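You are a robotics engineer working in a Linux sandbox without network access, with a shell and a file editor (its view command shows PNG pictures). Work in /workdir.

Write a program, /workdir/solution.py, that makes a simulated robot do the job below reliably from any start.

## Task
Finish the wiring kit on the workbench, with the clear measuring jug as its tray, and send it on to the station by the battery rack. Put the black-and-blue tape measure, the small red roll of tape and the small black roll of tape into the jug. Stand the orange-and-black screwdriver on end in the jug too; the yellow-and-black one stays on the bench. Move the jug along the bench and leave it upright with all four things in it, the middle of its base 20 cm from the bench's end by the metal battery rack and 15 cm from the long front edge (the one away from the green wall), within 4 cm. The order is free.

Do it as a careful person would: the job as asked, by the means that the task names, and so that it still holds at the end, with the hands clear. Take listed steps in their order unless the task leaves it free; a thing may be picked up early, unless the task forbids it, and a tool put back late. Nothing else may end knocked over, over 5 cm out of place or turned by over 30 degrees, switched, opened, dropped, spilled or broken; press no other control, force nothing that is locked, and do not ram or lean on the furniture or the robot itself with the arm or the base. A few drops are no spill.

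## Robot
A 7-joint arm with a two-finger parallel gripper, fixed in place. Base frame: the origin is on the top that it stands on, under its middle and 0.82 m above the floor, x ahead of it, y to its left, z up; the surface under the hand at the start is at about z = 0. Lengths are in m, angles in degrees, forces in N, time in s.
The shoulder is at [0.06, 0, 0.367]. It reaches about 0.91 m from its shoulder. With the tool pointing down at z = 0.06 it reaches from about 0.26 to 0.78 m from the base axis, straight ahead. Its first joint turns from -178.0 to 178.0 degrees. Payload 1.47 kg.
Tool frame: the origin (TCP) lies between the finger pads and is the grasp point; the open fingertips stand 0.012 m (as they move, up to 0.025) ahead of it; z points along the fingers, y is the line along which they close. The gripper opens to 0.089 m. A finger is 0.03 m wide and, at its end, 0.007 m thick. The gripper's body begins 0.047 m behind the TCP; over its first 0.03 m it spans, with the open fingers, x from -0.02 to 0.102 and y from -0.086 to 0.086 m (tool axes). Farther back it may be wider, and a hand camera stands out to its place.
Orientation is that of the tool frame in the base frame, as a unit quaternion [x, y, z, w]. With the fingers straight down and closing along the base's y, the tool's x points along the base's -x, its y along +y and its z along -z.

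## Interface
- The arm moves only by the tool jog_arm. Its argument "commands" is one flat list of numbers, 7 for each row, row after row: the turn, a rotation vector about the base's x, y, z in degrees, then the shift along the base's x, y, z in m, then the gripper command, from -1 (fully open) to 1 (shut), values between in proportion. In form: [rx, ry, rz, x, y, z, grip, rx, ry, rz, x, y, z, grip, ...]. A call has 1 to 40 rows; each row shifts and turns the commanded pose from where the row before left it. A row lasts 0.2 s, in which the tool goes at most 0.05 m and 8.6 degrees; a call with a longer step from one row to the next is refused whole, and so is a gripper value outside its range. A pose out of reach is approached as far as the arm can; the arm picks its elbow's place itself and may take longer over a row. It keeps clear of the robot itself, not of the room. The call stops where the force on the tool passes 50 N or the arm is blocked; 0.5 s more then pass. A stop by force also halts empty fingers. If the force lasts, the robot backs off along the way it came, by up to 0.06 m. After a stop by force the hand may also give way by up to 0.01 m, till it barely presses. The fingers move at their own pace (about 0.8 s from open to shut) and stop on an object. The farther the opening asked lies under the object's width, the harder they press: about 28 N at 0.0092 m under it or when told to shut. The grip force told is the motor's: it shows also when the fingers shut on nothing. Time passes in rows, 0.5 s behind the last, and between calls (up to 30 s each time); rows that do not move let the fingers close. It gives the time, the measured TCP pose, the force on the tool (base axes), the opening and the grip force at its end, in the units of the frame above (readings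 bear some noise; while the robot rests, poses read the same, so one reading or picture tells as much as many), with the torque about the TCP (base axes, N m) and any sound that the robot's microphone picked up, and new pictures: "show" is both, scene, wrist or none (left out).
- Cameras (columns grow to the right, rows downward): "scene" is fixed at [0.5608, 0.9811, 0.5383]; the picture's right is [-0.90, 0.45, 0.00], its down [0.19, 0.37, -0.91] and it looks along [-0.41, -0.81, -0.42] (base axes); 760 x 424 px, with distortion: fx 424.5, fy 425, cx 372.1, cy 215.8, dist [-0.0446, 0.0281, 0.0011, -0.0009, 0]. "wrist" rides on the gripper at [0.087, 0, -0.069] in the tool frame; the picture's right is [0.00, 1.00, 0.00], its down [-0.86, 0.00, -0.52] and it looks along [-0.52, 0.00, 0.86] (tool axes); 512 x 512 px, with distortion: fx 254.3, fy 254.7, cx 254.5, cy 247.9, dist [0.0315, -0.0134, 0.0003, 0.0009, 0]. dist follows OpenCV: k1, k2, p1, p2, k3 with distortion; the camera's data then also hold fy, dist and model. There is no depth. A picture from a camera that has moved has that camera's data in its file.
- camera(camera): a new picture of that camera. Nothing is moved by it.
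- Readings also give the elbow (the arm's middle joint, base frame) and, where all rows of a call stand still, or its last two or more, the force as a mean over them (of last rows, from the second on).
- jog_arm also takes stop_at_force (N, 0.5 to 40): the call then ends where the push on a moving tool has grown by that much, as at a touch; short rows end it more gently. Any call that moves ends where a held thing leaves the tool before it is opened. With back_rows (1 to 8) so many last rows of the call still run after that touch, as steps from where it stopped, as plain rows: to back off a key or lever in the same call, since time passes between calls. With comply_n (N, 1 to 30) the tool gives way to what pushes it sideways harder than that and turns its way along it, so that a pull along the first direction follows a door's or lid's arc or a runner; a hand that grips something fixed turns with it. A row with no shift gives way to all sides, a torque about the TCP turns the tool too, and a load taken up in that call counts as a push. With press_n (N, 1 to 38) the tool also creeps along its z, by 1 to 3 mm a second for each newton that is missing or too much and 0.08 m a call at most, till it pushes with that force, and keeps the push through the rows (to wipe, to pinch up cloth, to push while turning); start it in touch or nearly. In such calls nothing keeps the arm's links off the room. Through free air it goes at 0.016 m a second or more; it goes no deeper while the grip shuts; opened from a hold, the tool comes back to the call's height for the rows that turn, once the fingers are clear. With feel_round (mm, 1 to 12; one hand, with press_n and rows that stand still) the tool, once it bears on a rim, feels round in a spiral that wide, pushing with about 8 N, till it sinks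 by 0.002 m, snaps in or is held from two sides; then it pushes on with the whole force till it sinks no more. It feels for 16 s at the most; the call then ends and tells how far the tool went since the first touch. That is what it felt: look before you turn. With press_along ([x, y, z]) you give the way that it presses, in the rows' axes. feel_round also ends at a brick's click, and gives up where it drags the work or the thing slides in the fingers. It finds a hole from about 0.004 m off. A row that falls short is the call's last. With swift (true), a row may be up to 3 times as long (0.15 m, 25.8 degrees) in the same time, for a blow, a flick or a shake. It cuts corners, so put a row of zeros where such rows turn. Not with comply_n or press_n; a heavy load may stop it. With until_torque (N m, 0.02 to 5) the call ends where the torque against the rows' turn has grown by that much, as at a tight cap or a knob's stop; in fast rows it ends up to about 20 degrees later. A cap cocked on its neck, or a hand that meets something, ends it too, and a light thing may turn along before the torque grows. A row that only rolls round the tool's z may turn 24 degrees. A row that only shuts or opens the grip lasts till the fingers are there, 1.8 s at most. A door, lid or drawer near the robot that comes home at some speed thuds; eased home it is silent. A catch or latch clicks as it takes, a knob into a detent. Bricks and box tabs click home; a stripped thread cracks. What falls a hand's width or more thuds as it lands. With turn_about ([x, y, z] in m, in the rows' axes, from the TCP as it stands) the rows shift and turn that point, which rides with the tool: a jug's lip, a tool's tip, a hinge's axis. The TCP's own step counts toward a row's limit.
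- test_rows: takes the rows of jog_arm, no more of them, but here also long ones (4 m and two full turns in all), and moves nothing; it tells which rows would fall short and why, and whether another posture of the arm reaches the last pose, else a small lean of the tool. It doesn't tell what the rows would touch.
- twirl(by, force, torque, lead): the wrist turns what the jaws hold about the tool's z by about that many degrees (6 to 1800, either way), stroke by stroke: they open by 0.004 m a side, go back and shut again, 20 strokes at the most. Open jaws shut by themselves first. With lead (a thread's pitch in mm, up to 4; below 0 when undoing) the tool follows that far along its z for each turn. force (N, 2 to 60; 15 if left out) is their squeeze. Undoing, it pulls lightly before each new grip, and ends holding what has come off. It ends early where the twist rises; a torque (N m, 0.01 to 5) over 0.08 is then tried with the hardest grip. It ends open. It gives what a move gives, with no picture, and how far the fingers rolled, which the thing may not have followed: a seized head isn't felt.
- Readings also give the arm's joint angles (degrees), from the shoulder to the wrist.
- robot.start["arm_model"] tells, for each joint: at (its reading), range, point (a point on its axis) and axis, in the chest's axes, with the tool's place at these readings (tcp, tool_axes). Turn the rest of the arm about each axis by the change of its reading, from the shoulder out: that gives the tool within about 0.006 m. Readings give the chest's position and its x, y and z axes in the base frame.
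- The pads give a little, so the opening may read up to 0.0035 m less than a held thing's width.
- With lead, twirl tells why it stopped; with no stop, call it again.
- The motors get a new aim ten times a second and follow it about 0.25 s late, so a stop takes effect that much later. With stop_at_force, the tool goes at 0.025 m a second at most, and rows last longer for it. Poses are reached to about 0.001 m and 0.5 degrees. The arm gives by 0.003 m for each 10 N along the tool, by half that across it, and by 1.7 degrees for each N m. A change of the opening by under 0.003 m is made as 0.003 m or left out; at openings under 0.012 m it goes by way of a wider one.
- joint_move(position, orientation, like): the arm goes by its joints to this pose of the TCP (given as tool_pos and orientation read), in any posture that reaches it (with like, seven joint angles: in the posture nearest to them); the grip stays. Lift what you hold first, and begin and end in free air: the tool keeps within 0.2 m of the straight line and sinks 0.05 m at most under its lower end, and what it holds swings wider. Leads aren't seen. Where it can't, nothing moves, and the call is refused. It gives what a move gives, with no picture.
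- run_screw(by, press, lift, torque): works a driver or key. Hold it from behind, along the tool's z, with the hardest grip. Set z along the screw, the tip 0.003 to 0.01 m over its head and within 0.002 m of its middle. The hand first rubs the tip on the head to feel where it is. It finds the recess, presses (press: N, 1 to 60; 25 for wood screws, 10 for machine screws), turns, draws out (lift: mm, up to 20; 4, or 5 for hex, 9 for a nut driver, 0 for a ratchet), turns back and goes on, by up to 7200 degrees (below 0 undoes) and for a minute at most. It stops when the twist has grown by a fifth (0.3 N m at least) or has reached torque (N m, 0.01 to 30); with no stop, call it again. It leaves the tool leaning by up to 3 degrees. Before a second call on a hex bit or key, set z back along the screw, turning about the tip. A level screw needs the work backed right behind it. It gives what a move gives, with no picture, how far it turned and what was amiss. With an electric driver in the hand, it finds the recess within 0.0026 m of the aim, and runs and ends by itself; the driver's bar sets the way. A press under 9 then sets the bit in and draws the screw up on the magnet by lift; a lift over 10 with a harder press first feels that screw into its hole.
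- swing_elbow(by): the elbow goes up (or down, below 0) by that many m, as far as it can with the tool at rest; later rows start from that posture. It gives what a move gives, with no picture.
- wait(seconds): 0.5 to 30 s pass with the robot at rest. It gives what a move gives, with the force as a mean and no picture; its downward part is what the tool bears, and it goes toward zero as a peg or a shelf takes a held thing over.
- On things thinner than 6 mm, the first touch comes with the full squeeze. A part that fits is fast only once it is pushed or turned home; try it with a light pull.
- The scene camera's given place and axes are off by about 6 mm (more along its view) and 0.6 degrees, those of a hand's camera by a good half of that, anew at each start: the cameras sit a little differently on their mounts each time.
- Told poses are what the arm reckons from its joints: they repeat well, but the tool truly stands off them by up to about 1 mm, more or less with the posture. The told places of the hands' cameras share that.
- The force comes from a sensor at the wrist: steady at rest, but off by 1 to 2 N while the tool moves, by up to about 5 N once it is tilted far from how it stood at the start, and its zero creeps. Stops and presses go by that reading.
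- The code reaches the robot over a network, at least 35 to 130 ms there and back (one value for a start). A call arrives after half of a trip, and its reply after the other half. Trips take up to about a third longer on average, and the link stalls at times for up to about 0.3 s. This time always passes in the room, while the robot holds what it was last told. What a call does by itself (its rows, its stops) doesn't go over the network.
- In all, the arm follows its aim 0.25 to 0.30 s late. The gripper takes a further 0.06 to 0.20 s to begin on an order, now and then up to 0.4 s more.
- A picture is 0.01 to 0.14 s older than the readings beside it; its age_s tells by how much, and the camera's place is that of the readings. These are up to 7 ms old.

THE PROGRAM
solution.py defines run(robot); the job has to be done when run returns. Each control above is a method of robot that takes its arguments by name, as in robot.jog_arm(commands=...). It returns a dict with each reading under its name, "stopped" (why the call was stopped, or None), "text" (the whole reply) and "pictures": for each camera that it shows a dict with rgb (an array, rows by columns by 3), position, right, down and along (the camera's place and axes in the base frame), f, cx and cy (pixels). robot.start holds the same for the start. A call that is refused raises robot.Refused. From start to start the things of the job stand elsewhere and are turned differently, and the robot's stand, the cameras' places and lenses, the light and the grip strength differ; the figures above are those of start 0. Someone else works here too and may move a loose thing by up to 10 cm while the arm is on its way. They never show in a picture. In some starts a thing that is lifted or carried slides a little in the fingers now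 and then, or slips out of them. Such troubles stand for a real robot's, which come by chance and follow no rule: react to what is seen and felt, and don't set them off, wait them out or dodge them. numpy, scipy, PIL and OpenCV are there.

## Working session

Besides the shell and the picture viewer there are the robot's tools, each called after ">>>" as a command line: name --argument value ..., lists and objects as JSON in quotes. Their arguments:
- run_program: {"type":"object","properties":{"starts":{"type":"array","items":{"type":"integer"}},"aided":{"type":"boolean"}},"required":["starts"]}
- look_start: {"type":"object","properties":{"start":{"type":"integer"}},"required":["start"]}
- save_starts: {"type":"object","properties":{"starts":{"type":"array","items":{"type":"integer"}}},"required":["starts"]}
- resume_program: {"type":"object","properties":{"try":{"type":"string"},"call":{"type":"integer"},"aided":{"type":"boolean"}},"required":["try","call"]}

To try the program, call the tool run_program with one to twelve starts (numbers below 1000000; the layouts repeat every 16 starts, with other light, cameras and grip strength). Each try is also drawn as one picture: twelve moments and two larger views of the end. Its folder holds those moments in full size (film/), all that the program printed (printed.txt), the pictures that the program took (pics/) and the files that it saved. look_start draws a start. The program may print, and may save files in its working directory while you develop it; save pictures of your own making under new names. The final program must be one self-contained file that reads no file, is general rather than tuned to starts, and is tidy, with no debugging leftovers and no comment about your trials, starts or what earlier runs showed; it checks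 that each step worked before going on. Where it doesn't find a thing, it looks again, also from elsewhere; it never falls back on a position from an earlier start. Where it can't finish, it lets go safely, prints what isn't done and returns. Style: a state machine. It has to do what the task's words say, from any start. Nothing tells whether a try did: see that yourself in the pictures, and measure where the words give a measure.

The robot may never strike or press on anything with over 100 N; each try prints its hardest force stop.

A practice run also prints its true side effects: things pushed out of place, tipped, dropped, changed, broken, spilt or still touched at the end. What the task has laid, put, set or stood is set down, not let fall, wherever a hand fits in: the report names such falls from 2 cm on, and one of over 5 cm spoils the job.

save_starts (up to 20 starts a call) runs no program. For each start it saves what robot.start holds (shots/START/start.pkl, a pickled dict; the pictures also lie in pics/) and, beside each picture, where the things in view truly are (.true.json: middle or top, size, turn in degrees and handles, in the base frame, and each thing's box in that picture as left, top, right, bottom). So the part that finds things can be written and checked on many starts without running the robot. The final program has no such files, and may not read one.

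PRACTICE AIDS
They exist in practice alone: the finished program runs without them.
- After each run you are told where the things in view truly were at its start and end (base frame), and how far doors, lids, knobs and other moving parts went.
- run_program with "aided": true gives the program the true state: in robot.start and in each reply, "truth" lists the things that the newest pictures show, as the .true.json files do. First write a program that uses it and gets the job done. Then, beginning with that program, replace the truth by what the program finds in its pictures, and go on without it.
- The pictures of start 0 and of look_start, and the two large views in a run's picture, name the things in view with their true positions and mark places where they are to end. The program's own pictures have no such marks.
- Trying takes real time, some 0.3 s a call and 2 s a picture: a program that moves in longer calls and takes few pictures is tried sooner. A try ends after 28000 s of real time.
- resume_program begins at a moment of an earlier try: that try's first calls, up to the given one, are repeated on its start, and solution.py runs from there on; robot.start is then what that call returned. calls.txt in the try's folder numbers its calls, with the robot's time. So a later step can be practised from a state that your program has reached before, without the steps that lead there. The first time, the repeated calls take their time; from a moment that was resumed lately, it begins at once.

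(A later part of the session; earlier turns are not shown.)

```bash
cd /workdir; cat dev/p3_eyes.py; cat dev/hooks.py
```

```text
# ---------------------------------------------------------------- seeing

CELL = 0.002
GOOD_MATCH = {JUG: 0.43, RED: 0.5, BLACK: 0.5, MEASURE: 0.55, DRIVER: 0.55}
WEAK_MATCH = 0.35
GRID = np.stack(np.meshgrid(np.arange(-0.12, 0.56, CELL), np.arange(-0.80, 0.96, CELL),
                            indexing="ij"), -1)


def cell_of(xy):
    return (np.asarray(xy)[..., :2] - GRID[0, 0]) / CELL


def sample(image, rows_and_columns):
    return ndimage.map_coordinates(image, np.moveaxis(rows_and_columns, -1, 0), order=1,
                                   mode="nearest")


def ramp(value, start, end):
    return np.clip((value - start) / (end - start), 0, 1)


def largest_part(mask):
    labels, _ = ndimage.label(mask)
    return mask & (labels == np.argmax(np.bincount(labels.flat, mask.flat)))


def beyond(points, corners):
    """How far 2-D points lie outside the convex outline of corners (below 0 inside)."""
    hull = cv2.convexHull(corners.astype(np.float32))[:, 0]
    edges = np.roll(hull, -1, 0) - hull
    normals = edges[:, ::-1] * [1, -1] / np.maximum(norm(edges), 1e-9)[:, None]
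    return (points @ normals.T - (hull * normals).sum(1)).max(-1)


def outline_mask(shape, corners, margin):
    """The convex outline of corners (rows and columns), grown by margin, as a picture."""
    mask = np.zeros(shape, np.uint8)
    hull = cv2.convexHull(np.clip(corners[:, ::-1], -5e3, 5e3).round().astype(np.int32))
    cv2.fillConvexPoly(mask, hull, 1)
    cv2.polylines(mask, [hull], True, 1, 2 * margin + 1)
    return mask > 0


def pixels_of(picture, rays):
    """Rows and columns at which the camera sees things that lie along rays from it."""
    depth = np.maximum(rays @ picture["along"], 1e-3)
    x, y = rays @ picture["right"] / depth, rays @ picture["down"] / depth
    k1, k2, p1, p2, k3 = picture["dist"]
    r2 = np.minimum(x * x + y * y, 2.5)
    scale = 1 + r2 * (k1 + r2 * (k2 + r2 * k3)) + 2 * np.clip(p1 * y + p2 * x, -0.01, 0.01)
    return np.stack([picture["cy"] + picture["fy"] * (y * scale + p1 * r2),
                     picture["cx"] + picture["f"] * (x * scale + p2 * r2)], -1)


def mount_error(pictures, pose, gap):
    """How far the camera sits off its told place (tool axes), from where it sees the fingertips.

    The pictures have different backgrounds, so only the fingers are dark in all of them.
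    """
    last = pictures[-1]
    bright = cv2.blur(np.max([picture["rgb"][..., 0] for picture in pictures], 0), (3, 3))
    tips = np.array([[0.0128, side * (gap / 2 + 0.0051), fingertip(gap)] for side in (-1, 1)])

    def expected(error):
        return pixels_of(last, to_base(pose, tips - error) - last["position"])

    found = []
    for row, column in expected(0).astype(int):
        top, left = row - 35, column - 45
        patch = bright[top:row + 45, left:column + 45]
        limit = (np.percentile(patch, 12) + np.percentile(patch[:25], 25)) / 2
        rows, columns = np.nonzero(largest_part(ndimage.binary_opening(patch < limit,
                                                                       np.ones((5, 5)))))
        if not len(rows):
            return np.zeros(3)
        found.append([top + rows.min(), left + columns[rows < rows.min() + 6].mean()])
    fit = optimize.least_squares(lambda error: (expected(error) - found).ravel(), np.zeros(3),
                                 x_scale=0.001)
    return fit.x if norm(fit.x) < 0.02 and np.abs(fit.fun).max() < 3 else np.zeros(3)


class View:
    """A picture of the hand's camera, laid out on GRID as if all it shows were flat on the bench."""

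    def __init__(self, picture, pose, gap, load, mount):
        self.picture, self.pose = picture, pose
        self.eye = picture["position"] + rotation(pose).apply(mount)
        rgb = picture["rgb"].astype(np.float32)
        self.logs = np.log(cv2.GaussianBlur(rgb, (0, 0), max(0.6, 0.2 / self.eye[2])) + 4)
        finger = finger_points(gap)
        parts = [finger, finger * [1, -1, 1]] + ([load.points] if load else [])
        self.clear = np.zeros(rgb.shape[:2], np.float32)
        self.clear[2:-90, 2:-2] = 1
        for part in parts:
            self.clear[outline_mask(self.clear.shape, self.project(to_base(pose, part)), 4)] = 0
        logs, self.seen = self.plane(0.0)
        self.colours = colours_of(logs, self.seen)

    def project(self, points):
        return pixels_of(self.picture, points - self.eye)

    def shadow(self, points):
        """Where points appear on the bench's plane."""
        rays = points - self.eye
        return self.eye[:2] + rays[..., :2] * self.eye[2] / np.maximum(-rays[..., 2:], 0.005)

    def covered_by(self, points, margin=0):
        return outline_mask(GRID.shape[:2], cell_of(self.shadow(points)), margin)

    def plane(self, z):
        """The picture's colours on GRID at height z, and where they are really seen."""
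        rows, columns = np.moveaxis(self.project(np.dstack([GRID, 0 * GRID[..., 0] + z])), -1, 0)
        logs, clear = (cv2.remap(image, np.float32(columns), np.float32(rows), cv2.INTER_LINEAR)
                       for image in (self.logs, self.clear))
        steep = norm(GRID - self.eye[:2]) < 0.2 + 0.87 * (self.eye[2] - z)
        return logs, (clear > 0.99) & steep

    def shows(self, thing):
        """Whether the thing would be seen well if it were there."""
        return sample(self.seen * 1.0, cell_of(self.shadow(outline_points(thing)))).mean() > 0.75


def colours_of(logs, seen):
    """Maps (0 to 1) of the things' colours, judged against the wood to be free of the light."""
    red, green, blue = np.moveaxis(logs, -1, 0)
    tones = np.stack([red - green, green - blue, logs.mean(-1)], -1)
    wood = tones[seen & (tones[..., :2].min(-1) > 0.09) & (tones[..., 0] < 0.55)]
    if len(wood) < 200:
        wood = np.array([[0.28, 0.28, 4.6]])
    warmth = wood[:, 0] + wood[:, 1]
    wood = wood[(warmth >= np.percentile(warmth, 30)) & (warmth <= np.percentile(warmth, 90))]
    redder, yellower, lighter = np.moveaxis(tones - np.median(wood, 0), -1, 0)
    glare = np.clip(lighter, -0.1, 0.6)
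    glow = redder + 0.25 * glare
    grey = ramp(glow + yellower + 0.15 * glare, -0.14, -0.26)
    maps = {
        "red": ramp(glow, 0.20, 0.42) * ramp(yellower, 0.02, -0.08),
        "orange": ramp(glow, 0.05, 0.11) * ramp(yellower + 0.15 * glare, -0.06, 0.0)
        * ramp(lighter, -1.0, -0.6),
        "blue": ramp(yellower, -0.42, -0.58) * ramp(redder, -0.24, -0.34),
        "black": np.maximum(grey * ramp(lighter, 0.1, -0.2), ramp(lighter, -1.2, -1.5))}
    maps["case"] = np.maximum(maps["black"], maps["blue"])
    yellow = ramp(yellower - redder, 0.15, 0.3)
    maps["other"] = np.max([grey, yellow, *maps.values()], 0)
    return {name: np.float32(image * seen) for name, image in maps.items()}


# ---- rolls, tape measure and screwdriver: coloured solids are matched to the colour maps

def rod(start, end, radius):
    """A stretch of the lying screwdriver, measured from its tip."""
    ring = circle(radius, 0, 12)[:, [2, 0, 1]] + [0, 0, DRIVER_RADIUS - 0.0005]
    return np.vstack([ring + [DRIVER_LENGTH / 2 - place, 0, 0] for place in (start, end)])


def solids(thing):
    """The thing's convex parts as (colour, points, whether it is a hole), in the base frame."""
    length, width, height = extent(thing)
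    if thing.kind == DRIVER:
        parts = [("orange", np.vstack([rod(0.189, 0.199, 0.015), rod(0.199, 0.205, 0.010)])),
                 ("black", np.vstack([rod(0.128, 0.155, 0.012), rod(0.155, 0.184, 0.016)])),
                 ("orange", rod(0.104, 0.124, 0.012)), ("other", rod(0.002, 0.100, 0.003))]
        return [(colour, placed(points, thing.xy, thing.yaw), False) for colour, points in parts]
    colour = {RED: "red", BLACK: "black", MEASURE: "case"}[thing.kind]
    disc = circle(1.0, 0, 20)
    if thing.kind == MEASURE:
        disc = np.sign(disc) * np.abs(disc) ** np.where(disc[:, 1:2] > 0, 0.9, 0.2) * [0.92, 1, 0]
    if thing.flat:
        faces = [disc * [length / 2, width / 2, 0] + [0, 0, z] for z in (0, height)]
    else:
        faces = [disc[:, [0, 2, 1]] * [length / 2, 0, height / 2] + [0, y, height / 2]
                 for y in (-width / 2, width / 2)]
    parts = [(np.vstack(faces), False)]
    if thing.flat and thing.kind != MEASURE:
        parts.append((circle(0.0185, height), True))
    return [(colour, placed(points, thing.xy, thing.yaw), hole) for points, hole in parts]


def regions(thing, flatten, cells):
    """Yields (colour, mask over cells, weight): a colour counts for inside, against around."""
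    parts = solids(thing)
    distances = np.array([beyond(cells, flatten(points)) for _, points, _ in parts])
    masks = ramp(distances, CELL / 2, -CELL / 2)
    share = 1 / sum(not is_hole for _, _, is_hole in parts)
    for (colour, _, is_hole), mask, distance in zip(parts, masks, distances):
        if is_hole:
            yield colour, mask, -0.4
        else:
            yield colour, mask * ramp(masks.sum(0) - mask, 1, 0), share
            yield colour, (1 - masks.max(0)) * ramp(distance, 0.009, 0.005), -0.6 * share


def turns_of(thing):
    if thing.kind == DRIVER:
        return range(0, 360, 15)
    if thing.flat:
        return range(0, 360, 30) if thing.kind == MEASURE else (0,)
    return range(0, 180, 30)


def peaks(image, count, spacing):
    """Rows and columns of the highest local maxima."""
    tops = np.argwhere(image == ndimage.maximum_filter(image, spacing))
    return tops[np.argsort(-image[tuple(tops.T)])[:count]]


def candidates(view, model):
    """Rough places at which the view looks like the model seen from above."""
    cells = lattice((-0.108, -0.108), (0.108, 0.108), (55, 55)).reshape(55, 55, 2)
    small = {name: cv2.blur(image, (3, 3))[::2, ::2] for name, image in view.colours.items()}
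    yaws, scores = turns_of(model), []
    for yaw in yaws:
        kernels = {}
        for colour, mask, weight in regions(replace(model, yaw=yaw), lambda p: p[:, :2], cells):
            kernels[colour] = kernels.get(colour, 0) + weight * mask / mask.sum()
        scores.append(sum(cv2.filter2D(small[name], -1, kernel) for name, kernel in kernels.items()))
    best, middle = np.max(scores, 0), np.mean([points[:, 2].mean() for _, points, _ in solids(model)])
    if model.kind == MEASURE:
        best *= ramp(cv2.blur(small["blue"], (19, 19)), 0.0, 0.01)
    for row, column in peaks(best, 3, 11):
        if best[row, column] > 0.3:
            xy = view.eye[:2] + (GRID[2 * row, 2 * column] - view.eye[:2]) * (1 - middle / view.eye[2])
            yield replace(model, xy=xy, yaw=yaws[np.argmax([s[row, column] for s in scores])])


def refined(guess, score_of, turns):
    """The thing near guess that scores best."""
    def moved(step):
        return replace(guess, xy=guess.xy + 0.005 * step[:2], yaw=guess.yaw + 8 * step[2:].sum())

    size = 3 if turns else 2
    fit = optimize.minimize(lambda step: -score_of(moved(step)), np.zeros(size), method="Nelder-Mead",
                            options={"initial_simplex": np.vstack([np.zeros(size), np.eye(size)]),
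                                     "xatol": 0.05, "fatol": 0.002, "maxfev": 120})
    return replace(moved(fit.x), score=-fit.fun)


def fit_solid(view, guess):
    """The best match near guess; all but the screwdriver are tried in every turn."""
    variants = [guess] + [replace(guess, yaw=yaw) for yaw in turns_of(guess) if guess.kind != DRIVER]
    near = view.covered_by(np.vstack([outline_points(thing) for thing in variants]), 14)
    stride = 1 + np.count_nonzero(near) // 6000
    cells, seen = GRID[near][::stride], view.seen[near][::stride]
    colours = {name: image[near][::stride] for name, image in view.colours.items()}
    if seen.sum() < 100:
        return replace(guess, score=0.0)

    def score_of(thing):
        return sum(weight * (mask @ colours[colour]) / max(mask @ seen, 0.75 * mask.sum(), 10)
                   for colour, mask, weight in regions(thing, view.shadow, cells))

    thing = refined(max(variants, key=score_of), score_of, len(turns_of(guess)) > 1)
    inside = beyond(cells, view.shadow(solids(thing)[0][1])) < 0.003
    blue = colours["blue"] @ inside / (inside.sum() + 1)
    thing.score *= ramp(blue, 0.0, 0.01) if thing.kind == MEASURE else ramp(blue, 0.05, 0.02)
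    return thing


# ---- the jug: its rim, foot ring and handle are brighter than their sides in blue light

def rim_line(angles):
    """Points along the jug's rim with its spout, and their outward directions."""
    radius = np.interp(np.abs(angles - 180), [0, 6, 12, 18, 24, 30, 40],
                       [0.0711, 0.0696, 0.0663, 0.0633, 0.0611, 0.0597, 0.0588])
    outward = np.c_[heading(angles), 0 * angles]
    return radius[:, None] * outward + [0, 0, JUG_HEIGHT], outward


def jug_evidence(view, jug):
    """How well rim, foot ring, handle and spout show, and how much of each is in view."""
    pixel = max(0.001, norm(np.r_[jug.xy, JUG_HEIGHT] - view.eye) / view.picture["f"])
    rim, outward = rim_line(np.arange(0, 360, 6.0))
    spout, ahead = rim_line(np.arange(162, 199, 3.0))
    arch = np.array([[0.066, 0, 0.137], [0.073, 0, 0.137], [0.080, 0, 0.136],
                     [0.087, 0, 0.133], [0.093, 0, 0.127], [0.098, 0, 0.115]])
    lines = ((rim, outward, 0, 2.6 * pixel), (circle(0.047, 0.003, 40), circle(1, 0, 40), 0, 0.007),
             (arch, np.array([0, 1, 0]), 0.006, 0.015), (spout, ahead, 0, 2.6 * pixel))
    evidence = []
    for points, across, inner, outer in lines:
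        probes = np.array([[points + reach * across, points - reach * across]
                           for reach in (inner, outer)])
        pixels = view.project(placed(probes, jug.xy, jug.yaw))
        on, off = sample(view.logs[..., 2], pixels)
        clear = sample(view.clear, pixels).min(0)
        evidence.append((np.mean(np.tanh((on - off) / 0.08) * clear), clear.mean()))
    return np.array(evidence).T


def jug_score(view, jug):
    shown, in_view = jug_evidence(view, jug) @ [0.58, 0.3, 0.12, 0]
    return shown / max(in_view, 0.4)


def jug_candidates(view):
    offsets = lattice((-0.066, -0.066), (0.066, 0.066), (67, 67)).reshape(67, 67, 2)
    radius, total = norm(offsets), 0
    for z, edges in ((JUG_HEIGHT, ((0.061, -1.0), (0.056, 0.6))), (0.003, ((0.051, -0.5), (0.043, 0.5)))):
        logs, seen = view.plane(z)
        slopes = np.array(np.gradient(logs[..., 2])) * cv2.erode(np.uint8(seen), np.ones((3, 3)))
        slopes /= np.hypot(*slopes) + 0.02
        rings = sum(sign * ramp(np.abs(radius - r), 0.003, 0) / r for r, sign in edges) / 4700
        total += sum(cv2.filter2D(slopes[i], -1, rings * offsets[..., i] / (radius + 1e-9))
                     for i in (0, 1))
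    total[box_distance(GRID, *PLATE[:, :2]) < 0.04] = 0
    return [Thing(JUG, GRID[row, column]) for row, column in peaks(total, 3, 9)]


def fit_jug(view, guess, known):
    """The handle keeps its known direction unless the view clearly speaks for another."""
    def centred(jug):
        return refined(jug, lambda moved: jug_score(view, moved), False)

    def merit(yaw):
        shown, in_view = jug_evidence(view, replace(jug, yaw=yaw)) @ [0, 0, 1, 1.3]
        turned = abs(wrap(yaw - known.yaw)) if known and norm(known.xy - jug.xy) < 0.015 else 180
        return shown - 0.3 * in_view - min(turned / 60, 0.4)

    jug = centred(guess)
    return centred(replace(jug, yaw=max(guess.yaw + np.arange(-180, 180, 3), key=merit)))


def find(view, kind, known):
    """The thing as the view shows it, or None. Where it was before, a weaker match will do."""
    rests = (False, True) if kind == MEASURE else (True,)

    def best_fit(guesses):
        fits = [fit_jug(view, guess, known) if kind == JUG else fit_solid(view, guess)
                for guess in guesses]
        return max(fits, key=lambda thing: thing.score, default=Thing(kind, np.zeros(2)))

    there = best_fit([replace(known, flat=flat) for flat in rests if known])
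    if there.score > GOOD_MATCH[kind]:
        return there
    anywhere = best_fit(jug_candidates(view) if kind == JUG else
                        [guess for flat in rests
                         for guess in candidates(view, Thing(kind, np.zeros(2), flat=flat))])
    if anywhere.score > max(GOOD_MATCH[kind], there.score + 0.08):
        return anywhere
    return there if there.score > WEAK_MATCH else None


# ---- what is in the jug and in the hand

def in_jug(view, jug, *colours):
    """Where the colours show through the jug's mouth, without thin lines."""
    at = np.r_[jug.xy, 0]
    pile = view.covered_by(at + np.vstack([circle(JUG_BASE - 0.004, z) for z in (0, 0.10)]))
    mouth = view.covered_by(at + circle(JUG_RIM, JUG_HEIGHT))
    coloured = np.max([view.colours[name] for name in colours], 0) > 0.5
    return ndimage.binary_opening(coloured & pile & mouth, np.ones((3, 3)))


def shows_in_jug(view, jug, kind):
    colour, least = {RED: ("red", 3e-4), BLACK: ("black", 1e-3), MEASURE: ("blue", 5e-5)}[kind]
    return in_jug(view, jug, colour).sum() * CELL ** 2 > least


def room_at_wall(view, jug, angles):
    """For each direction, how far the jug's contents are from a shaft that stands by the wall."""
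    distance = ndimage.distance_transform_edt(~in_jug(view, jug, "case", "red")) * CELL
    spots = np.c_[jug.xy + SHAFT_SPOT * heading(angles), 0 * angles]
    return np.min([sample(distance, cell_of(view.shadow(spots + [0, 0, z]))) * (1 - z / view.eye[2])
                   for z in (0.02, 0.04, 0.07, 0.10)], 0)


def find_standing(view, jug):
    """The screwdriver standing in the jug, or None: its butt looms large above the rim."""
    above = view.covered_by(np.r_[jug.xy, 0] + circle(0.10, 0.19))
    butt = largest_part(ndimage.binary_opening((view.colours["orange"] > 0.5) & above,
                                               np.ones((5, 5))))
    scale = 1 - 0.19 / view.eye[2]
    if butt.sum() * (CELL * scale) ** 2 < 3.5e-4:
        return None
    return Thing(DRIVER, view.eye[:2] + (GRID[butt].mean(0) - view.eye[:2]) * scale, flat=False)


def rim_shows(view, jug):
    """Whether the stretch of the rim that is in view beside the hand lies where it should."""
    steps = lattice((-0.006, -0.006), (0.006, 0.006), (7, 7))
    evidence = [jug_evidence(view, replace(jug, xy=jug.xy + step))[:, 0] for step in steps]
    return any(shown > 0.3 * max(in_view, 0.2) for shown, in_view in evidence)


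def sits_straight(view, load):
    """Whether the held screwdriver's tip is still where it was, by the ends of its black grip."""
    def pixel_at(from_tip, height, sag=0.0):
        own = np.array([DRIVER_LENGTH / 2 - from_tip, 0, height])
        held = to_tool(load.pose, placed(own, load.thing.xy, load.thing.yaw))
        return view.project(to_base(view.pose, np.array([held[0], 0, held[2] + sag])))[0]

    def sag_at(row, *place):
        sags = np.linspace(0.03, -0.03, 13)
        return np.interp(row, [pixel_at(*place, sag)[0] for sag in sags], sags)

    (first, column), (last, _) = np.int32([pixel_at(0.203, 0.02), pixel_at(0.104, 0.027)])
    strip = view.logs[max(first, 0):last + 8, column - 12:column + 13]
    warmth = np.median(strip[..., 0] - strip[..., 2], 1)
    rows = first + np.flatnonzero(largest_part(warmth < np.percentile(warmth, 80) - 0.4))
    if len(rows) < 10:
        return False
    butt, collar = sag_at(rows[0] - 1, 0.187, 0.0328), sag_at(rows[-1], 0.135, 0.028)
    tip = collar + (collar - butt) * 0.135 / (0.187 - 0.135)
    return abs(tip) < 0.02 and abs(collar - butt) < 0.007


class Bench:
    """A map of where the bench's top is bare wood, and its corner by the battery rack."""

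    def __init__(self):
        self.bare = np.zeros(GRID.shape[:2], np.float32)
        self.distance = np.ones_like(self.bare)
        self.corner = self.axes = None

    def note(self, view, things):
        """Bare wood counts toward 1 and all else toward -1, but for the things of the job."""
        seen = view.seen.copy()
        for thing in things:
            seen &= ~view.covered_by(outline_points(thing), 3)
        weight = seen * np.where(self.bare == 0, 1.0, 0.5)
        self.bare += weight * (1 - 2 * view.colours["other"] - self.bare)
        clutter = ndimage.binary_opening(self.bare < -0.2, np.ones((2, 2)))
        if self.corner is not None:
            clutter &= self.from_corner(GRID).max(-1) < -0.008
        self.distance = CELL * (ndimage.distance_transform_edt(~clutter)
                                - ndimage.distance_transform_edt(clutter))

    def find_corner(self):
        """The front edge faces away from the robot, and the rack's end is to the robot's left."""
        offsets = lattice((-0.24, -0.24, 0), (0.24, 0.24, 0), (241, 241, 1)).reshape(241, 241, 3)
        best = 0.6
        for yaw in range(-10, 11):
            along = unplaced(offsets, (0, 0), yaw)[..., :2]
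            outside = along.max(-1)
            kernel = -np.sign(outside) * (np.abs(outside) < 0.02) * (along.min(-1) > -0.2)
            scores = cv2.filter2D(self.bare, -1, kernel / np.abs(kernel).sum(),
                                  borderType=cv2.BORDER_CONSTANT)
            if scores.max() > best:
                best, self.axes = scores.max(), heading([yaw, yaw + 90])
                self.corner = GRID[np.unravel_index(scores.argmax(), scores.shape)]
        return self.corner is not None

    def from_corner(self, xy):
        return (xy - self.corner) @ self.axes.T

    def inboard(self, xy, margin):
        """The nearest place that is at least margin from the bench's front edge and its end."""
        return self.corner + np.minimum(self.from_corner(xy), -margin) @ self.axes

    def goal(self):
        return self.inboard(self.corner, np.array([FROM_FRONT, FROM_END]))

    def room(self, points):
        """How far the low ones of the points are from whatever else lies on the bench."""
        return sample(self.distance, cell_of(points[points[:, 2] < 0.035])).min(initial=1.0)


# ---- development hooks
import pickle, sys, time, builtins
if 'TRUTH' not in globals(): TRUTH = {'now': [], 'known': {}, 'goal': None}
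_LOG=[]; _JOB=[]
def _log(*a): open('log.txt','a').write(' '.join(map(str,a))+'\n')
def print(*a): _log('PRINT',*a); builtins.print(*a)
def _take(rep):
    if 'truth' not in rep: return
    seen={}; known=TRUTH['known']; rolls=[]
    for t in rep['truth']:
        if t['name']=='workbench': TRUTH['goal']=np.array(t['top'][:2])+[0.27,0.75]
        k={'measuring jug':JUG,'tape measure':MEASURE,'cross screwdriver':DRIVER,'flat screwdriver':'spare'}.get(t['name'])
        if k: seen[k]=t
        if t['name']=='insulating tape': rolls.append(t)
    if len(rolls)==2: seen[RED],seen[BLACK]=rolls
    elif len(rolls)==1 and RED in known:
        job=_JOB[0]; held=job.load and job.load.thing.kind; t=rolls[0]
        where={k:(job.arm.pose[:3] if k==held or (k==job.target and k not in job.world and k not in job.inside) else np.array(known[k]['centre'])) for k in (RED,BLACK)}
        seen[min(where,key=lambda k:norm(where[k]-t['centre']))]=t
    known.update(seen); TRUTH['seen']=seen; TRUTH['now']=rep['truth']
def _picture(self):
    rep=self.robot.camera(camera='wrist'); _take(rep); job=_JOB[0]
    c=dict(rep['pictures']['wrist']); names=[]; f=sys._getframe(1)
    while f and f.f_code.co_name!='run':
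        if f.f_code.co_name not in ('_wrapped',): names.append(f.f_code.co_name)
        f=f.f_back
    name=f"L{len(_LOG):02d}_{names[-1]}_{str(job.target).split()[0]}"
    cv2.imwrite(name+'.png', c.pop('rgb')[:,:,::-1])
    ld=job.load
    _LOG.append(dict(name=name,cam=c,truth=TRUTH['now'],seen=dict(TRUTH.get('seen',{})),known=dict(TRUTH['known']),goal=TRUTH['goal'],pose=self.pose,gap=self.gap,inside=set(job.inside),
        load=ld and dict(thing=dict(vars(ld.thing)),pose=ld.pose,width=ld.width,points=ld.points), world={k:dict(vars(v)) for k,v in job.world.items()}))
    pickle.dump(_LOG,open('looks.pkl','wb'))
    return rep['pictures']['wrist']
Arm.picture=_picture
def _say(job):
    l=job.arm.reading
    return f"t{l['time_s']} {np.round(job.arm.pose,3)[:3].tolist()} {np.round(job.arm.pose[3:]).tolist()} gap {l['finger_gap']} Fz {l['wrist_force'][2]} J {np.round(l['joint angles']).astype(int).tolist()} elb {l['elbow'][2]:.2f}"
def _wrap(name):
    f=getattr(Job,name)
    def _wrapped(self,*a,**k):
        _log('>',name,self.target,_say(self)); return f(self,*a,**k)
    setattr(Job,name,_wrapped)
for _n in 'survey reach close_in grip stow check_stowed park move_jug check_jug bring aim stand recover find_lost put_back leave let_go'.split():
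    if hasattr(Job,_n): _wrap(_n)
_cheapest0=Job.cheapest
def _cheapest(self,options,points,what):
    options=sorted(options,key=lambda o:o[0]); t=time.process_time()
    try: r=_cheapest0(self,options,points,what)
    except Blocked: _log('  BLOCKED',what,len(options)); raise
    i=[o[1] is r[0] for o in options].index(True)
    _log('  plan',what,'#%d of %d cost %.2f'%(i,len(options),options[i][0]),'legs',len(r[0]),np.round(r[0][-1],3).tolist(),getattr(r[-1],'opening',''))
    return r
Job.cheapest=_cheapest
_feel0=Arm.feel
def _feel(self,goal,force):
    r=_feel0(self,goal,force); _log('  feel left %.4f'%r,self.reading['stopped']); return r
Arm.feel=_feel
def _desc(kind,th):
    tr=TRUTH.get('known',{}).get(kind); e=''
    if tr:
        xy=np.array(tr['centre'][:2])-(kind==JUG)*0.0145*heading(tr['yaw']); e=' e%.0f'%(1000*norm(xy-th.xy))
        if kind in (JUG,DRIVER,MEASURE): e+=' y%.0f'%(wrap(th.yaw-tr['yaw']) if kind!=MEASURE else wrap(2*(th.yaw-tr['yaw']))/2)
    return '%s(%.3f %.3f %.0f%s s%.2f%s)'%(kind[:3],*th.xy,wrap(th.yaw),'' if th.flat else ' up',th.score,e)
_study0=Job.study
def _study(self,view):
    t=time.process_time(); v=_study0(self,view)
    _log('  study',_LOG[-1]['name'],'%.1fs'%(time.process_time()-t),*[_desc(k,th) for k,th in self.world.items()]); return v
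Job.study=_study
_still0=Job.still_there
def _still(self,kind,tol):
    r=_still0(self,kind,tol); _log('  still',_LOG[-1]['name'],r,_desc(kind,self.world[kind]) if kind in self.world else 'GONE'); return r
Job.still_there=_still
def _logged(name):
    f=globals()[name]
    def g(*a):
        r=f(*a); _log('  '+name,_LOG[-1]['name'],r); return r
    globals()[name]=g
for _n in ('rim_shows','sits_straight','mount_error','find_standing','shows_in_jug'): _logged(_n)
_init0=Job.__init__
def _init(self,robot):
    _JOB[:]=[self]; _init0(self,robot); _take(robot.start)
Job.__init__=_init
```

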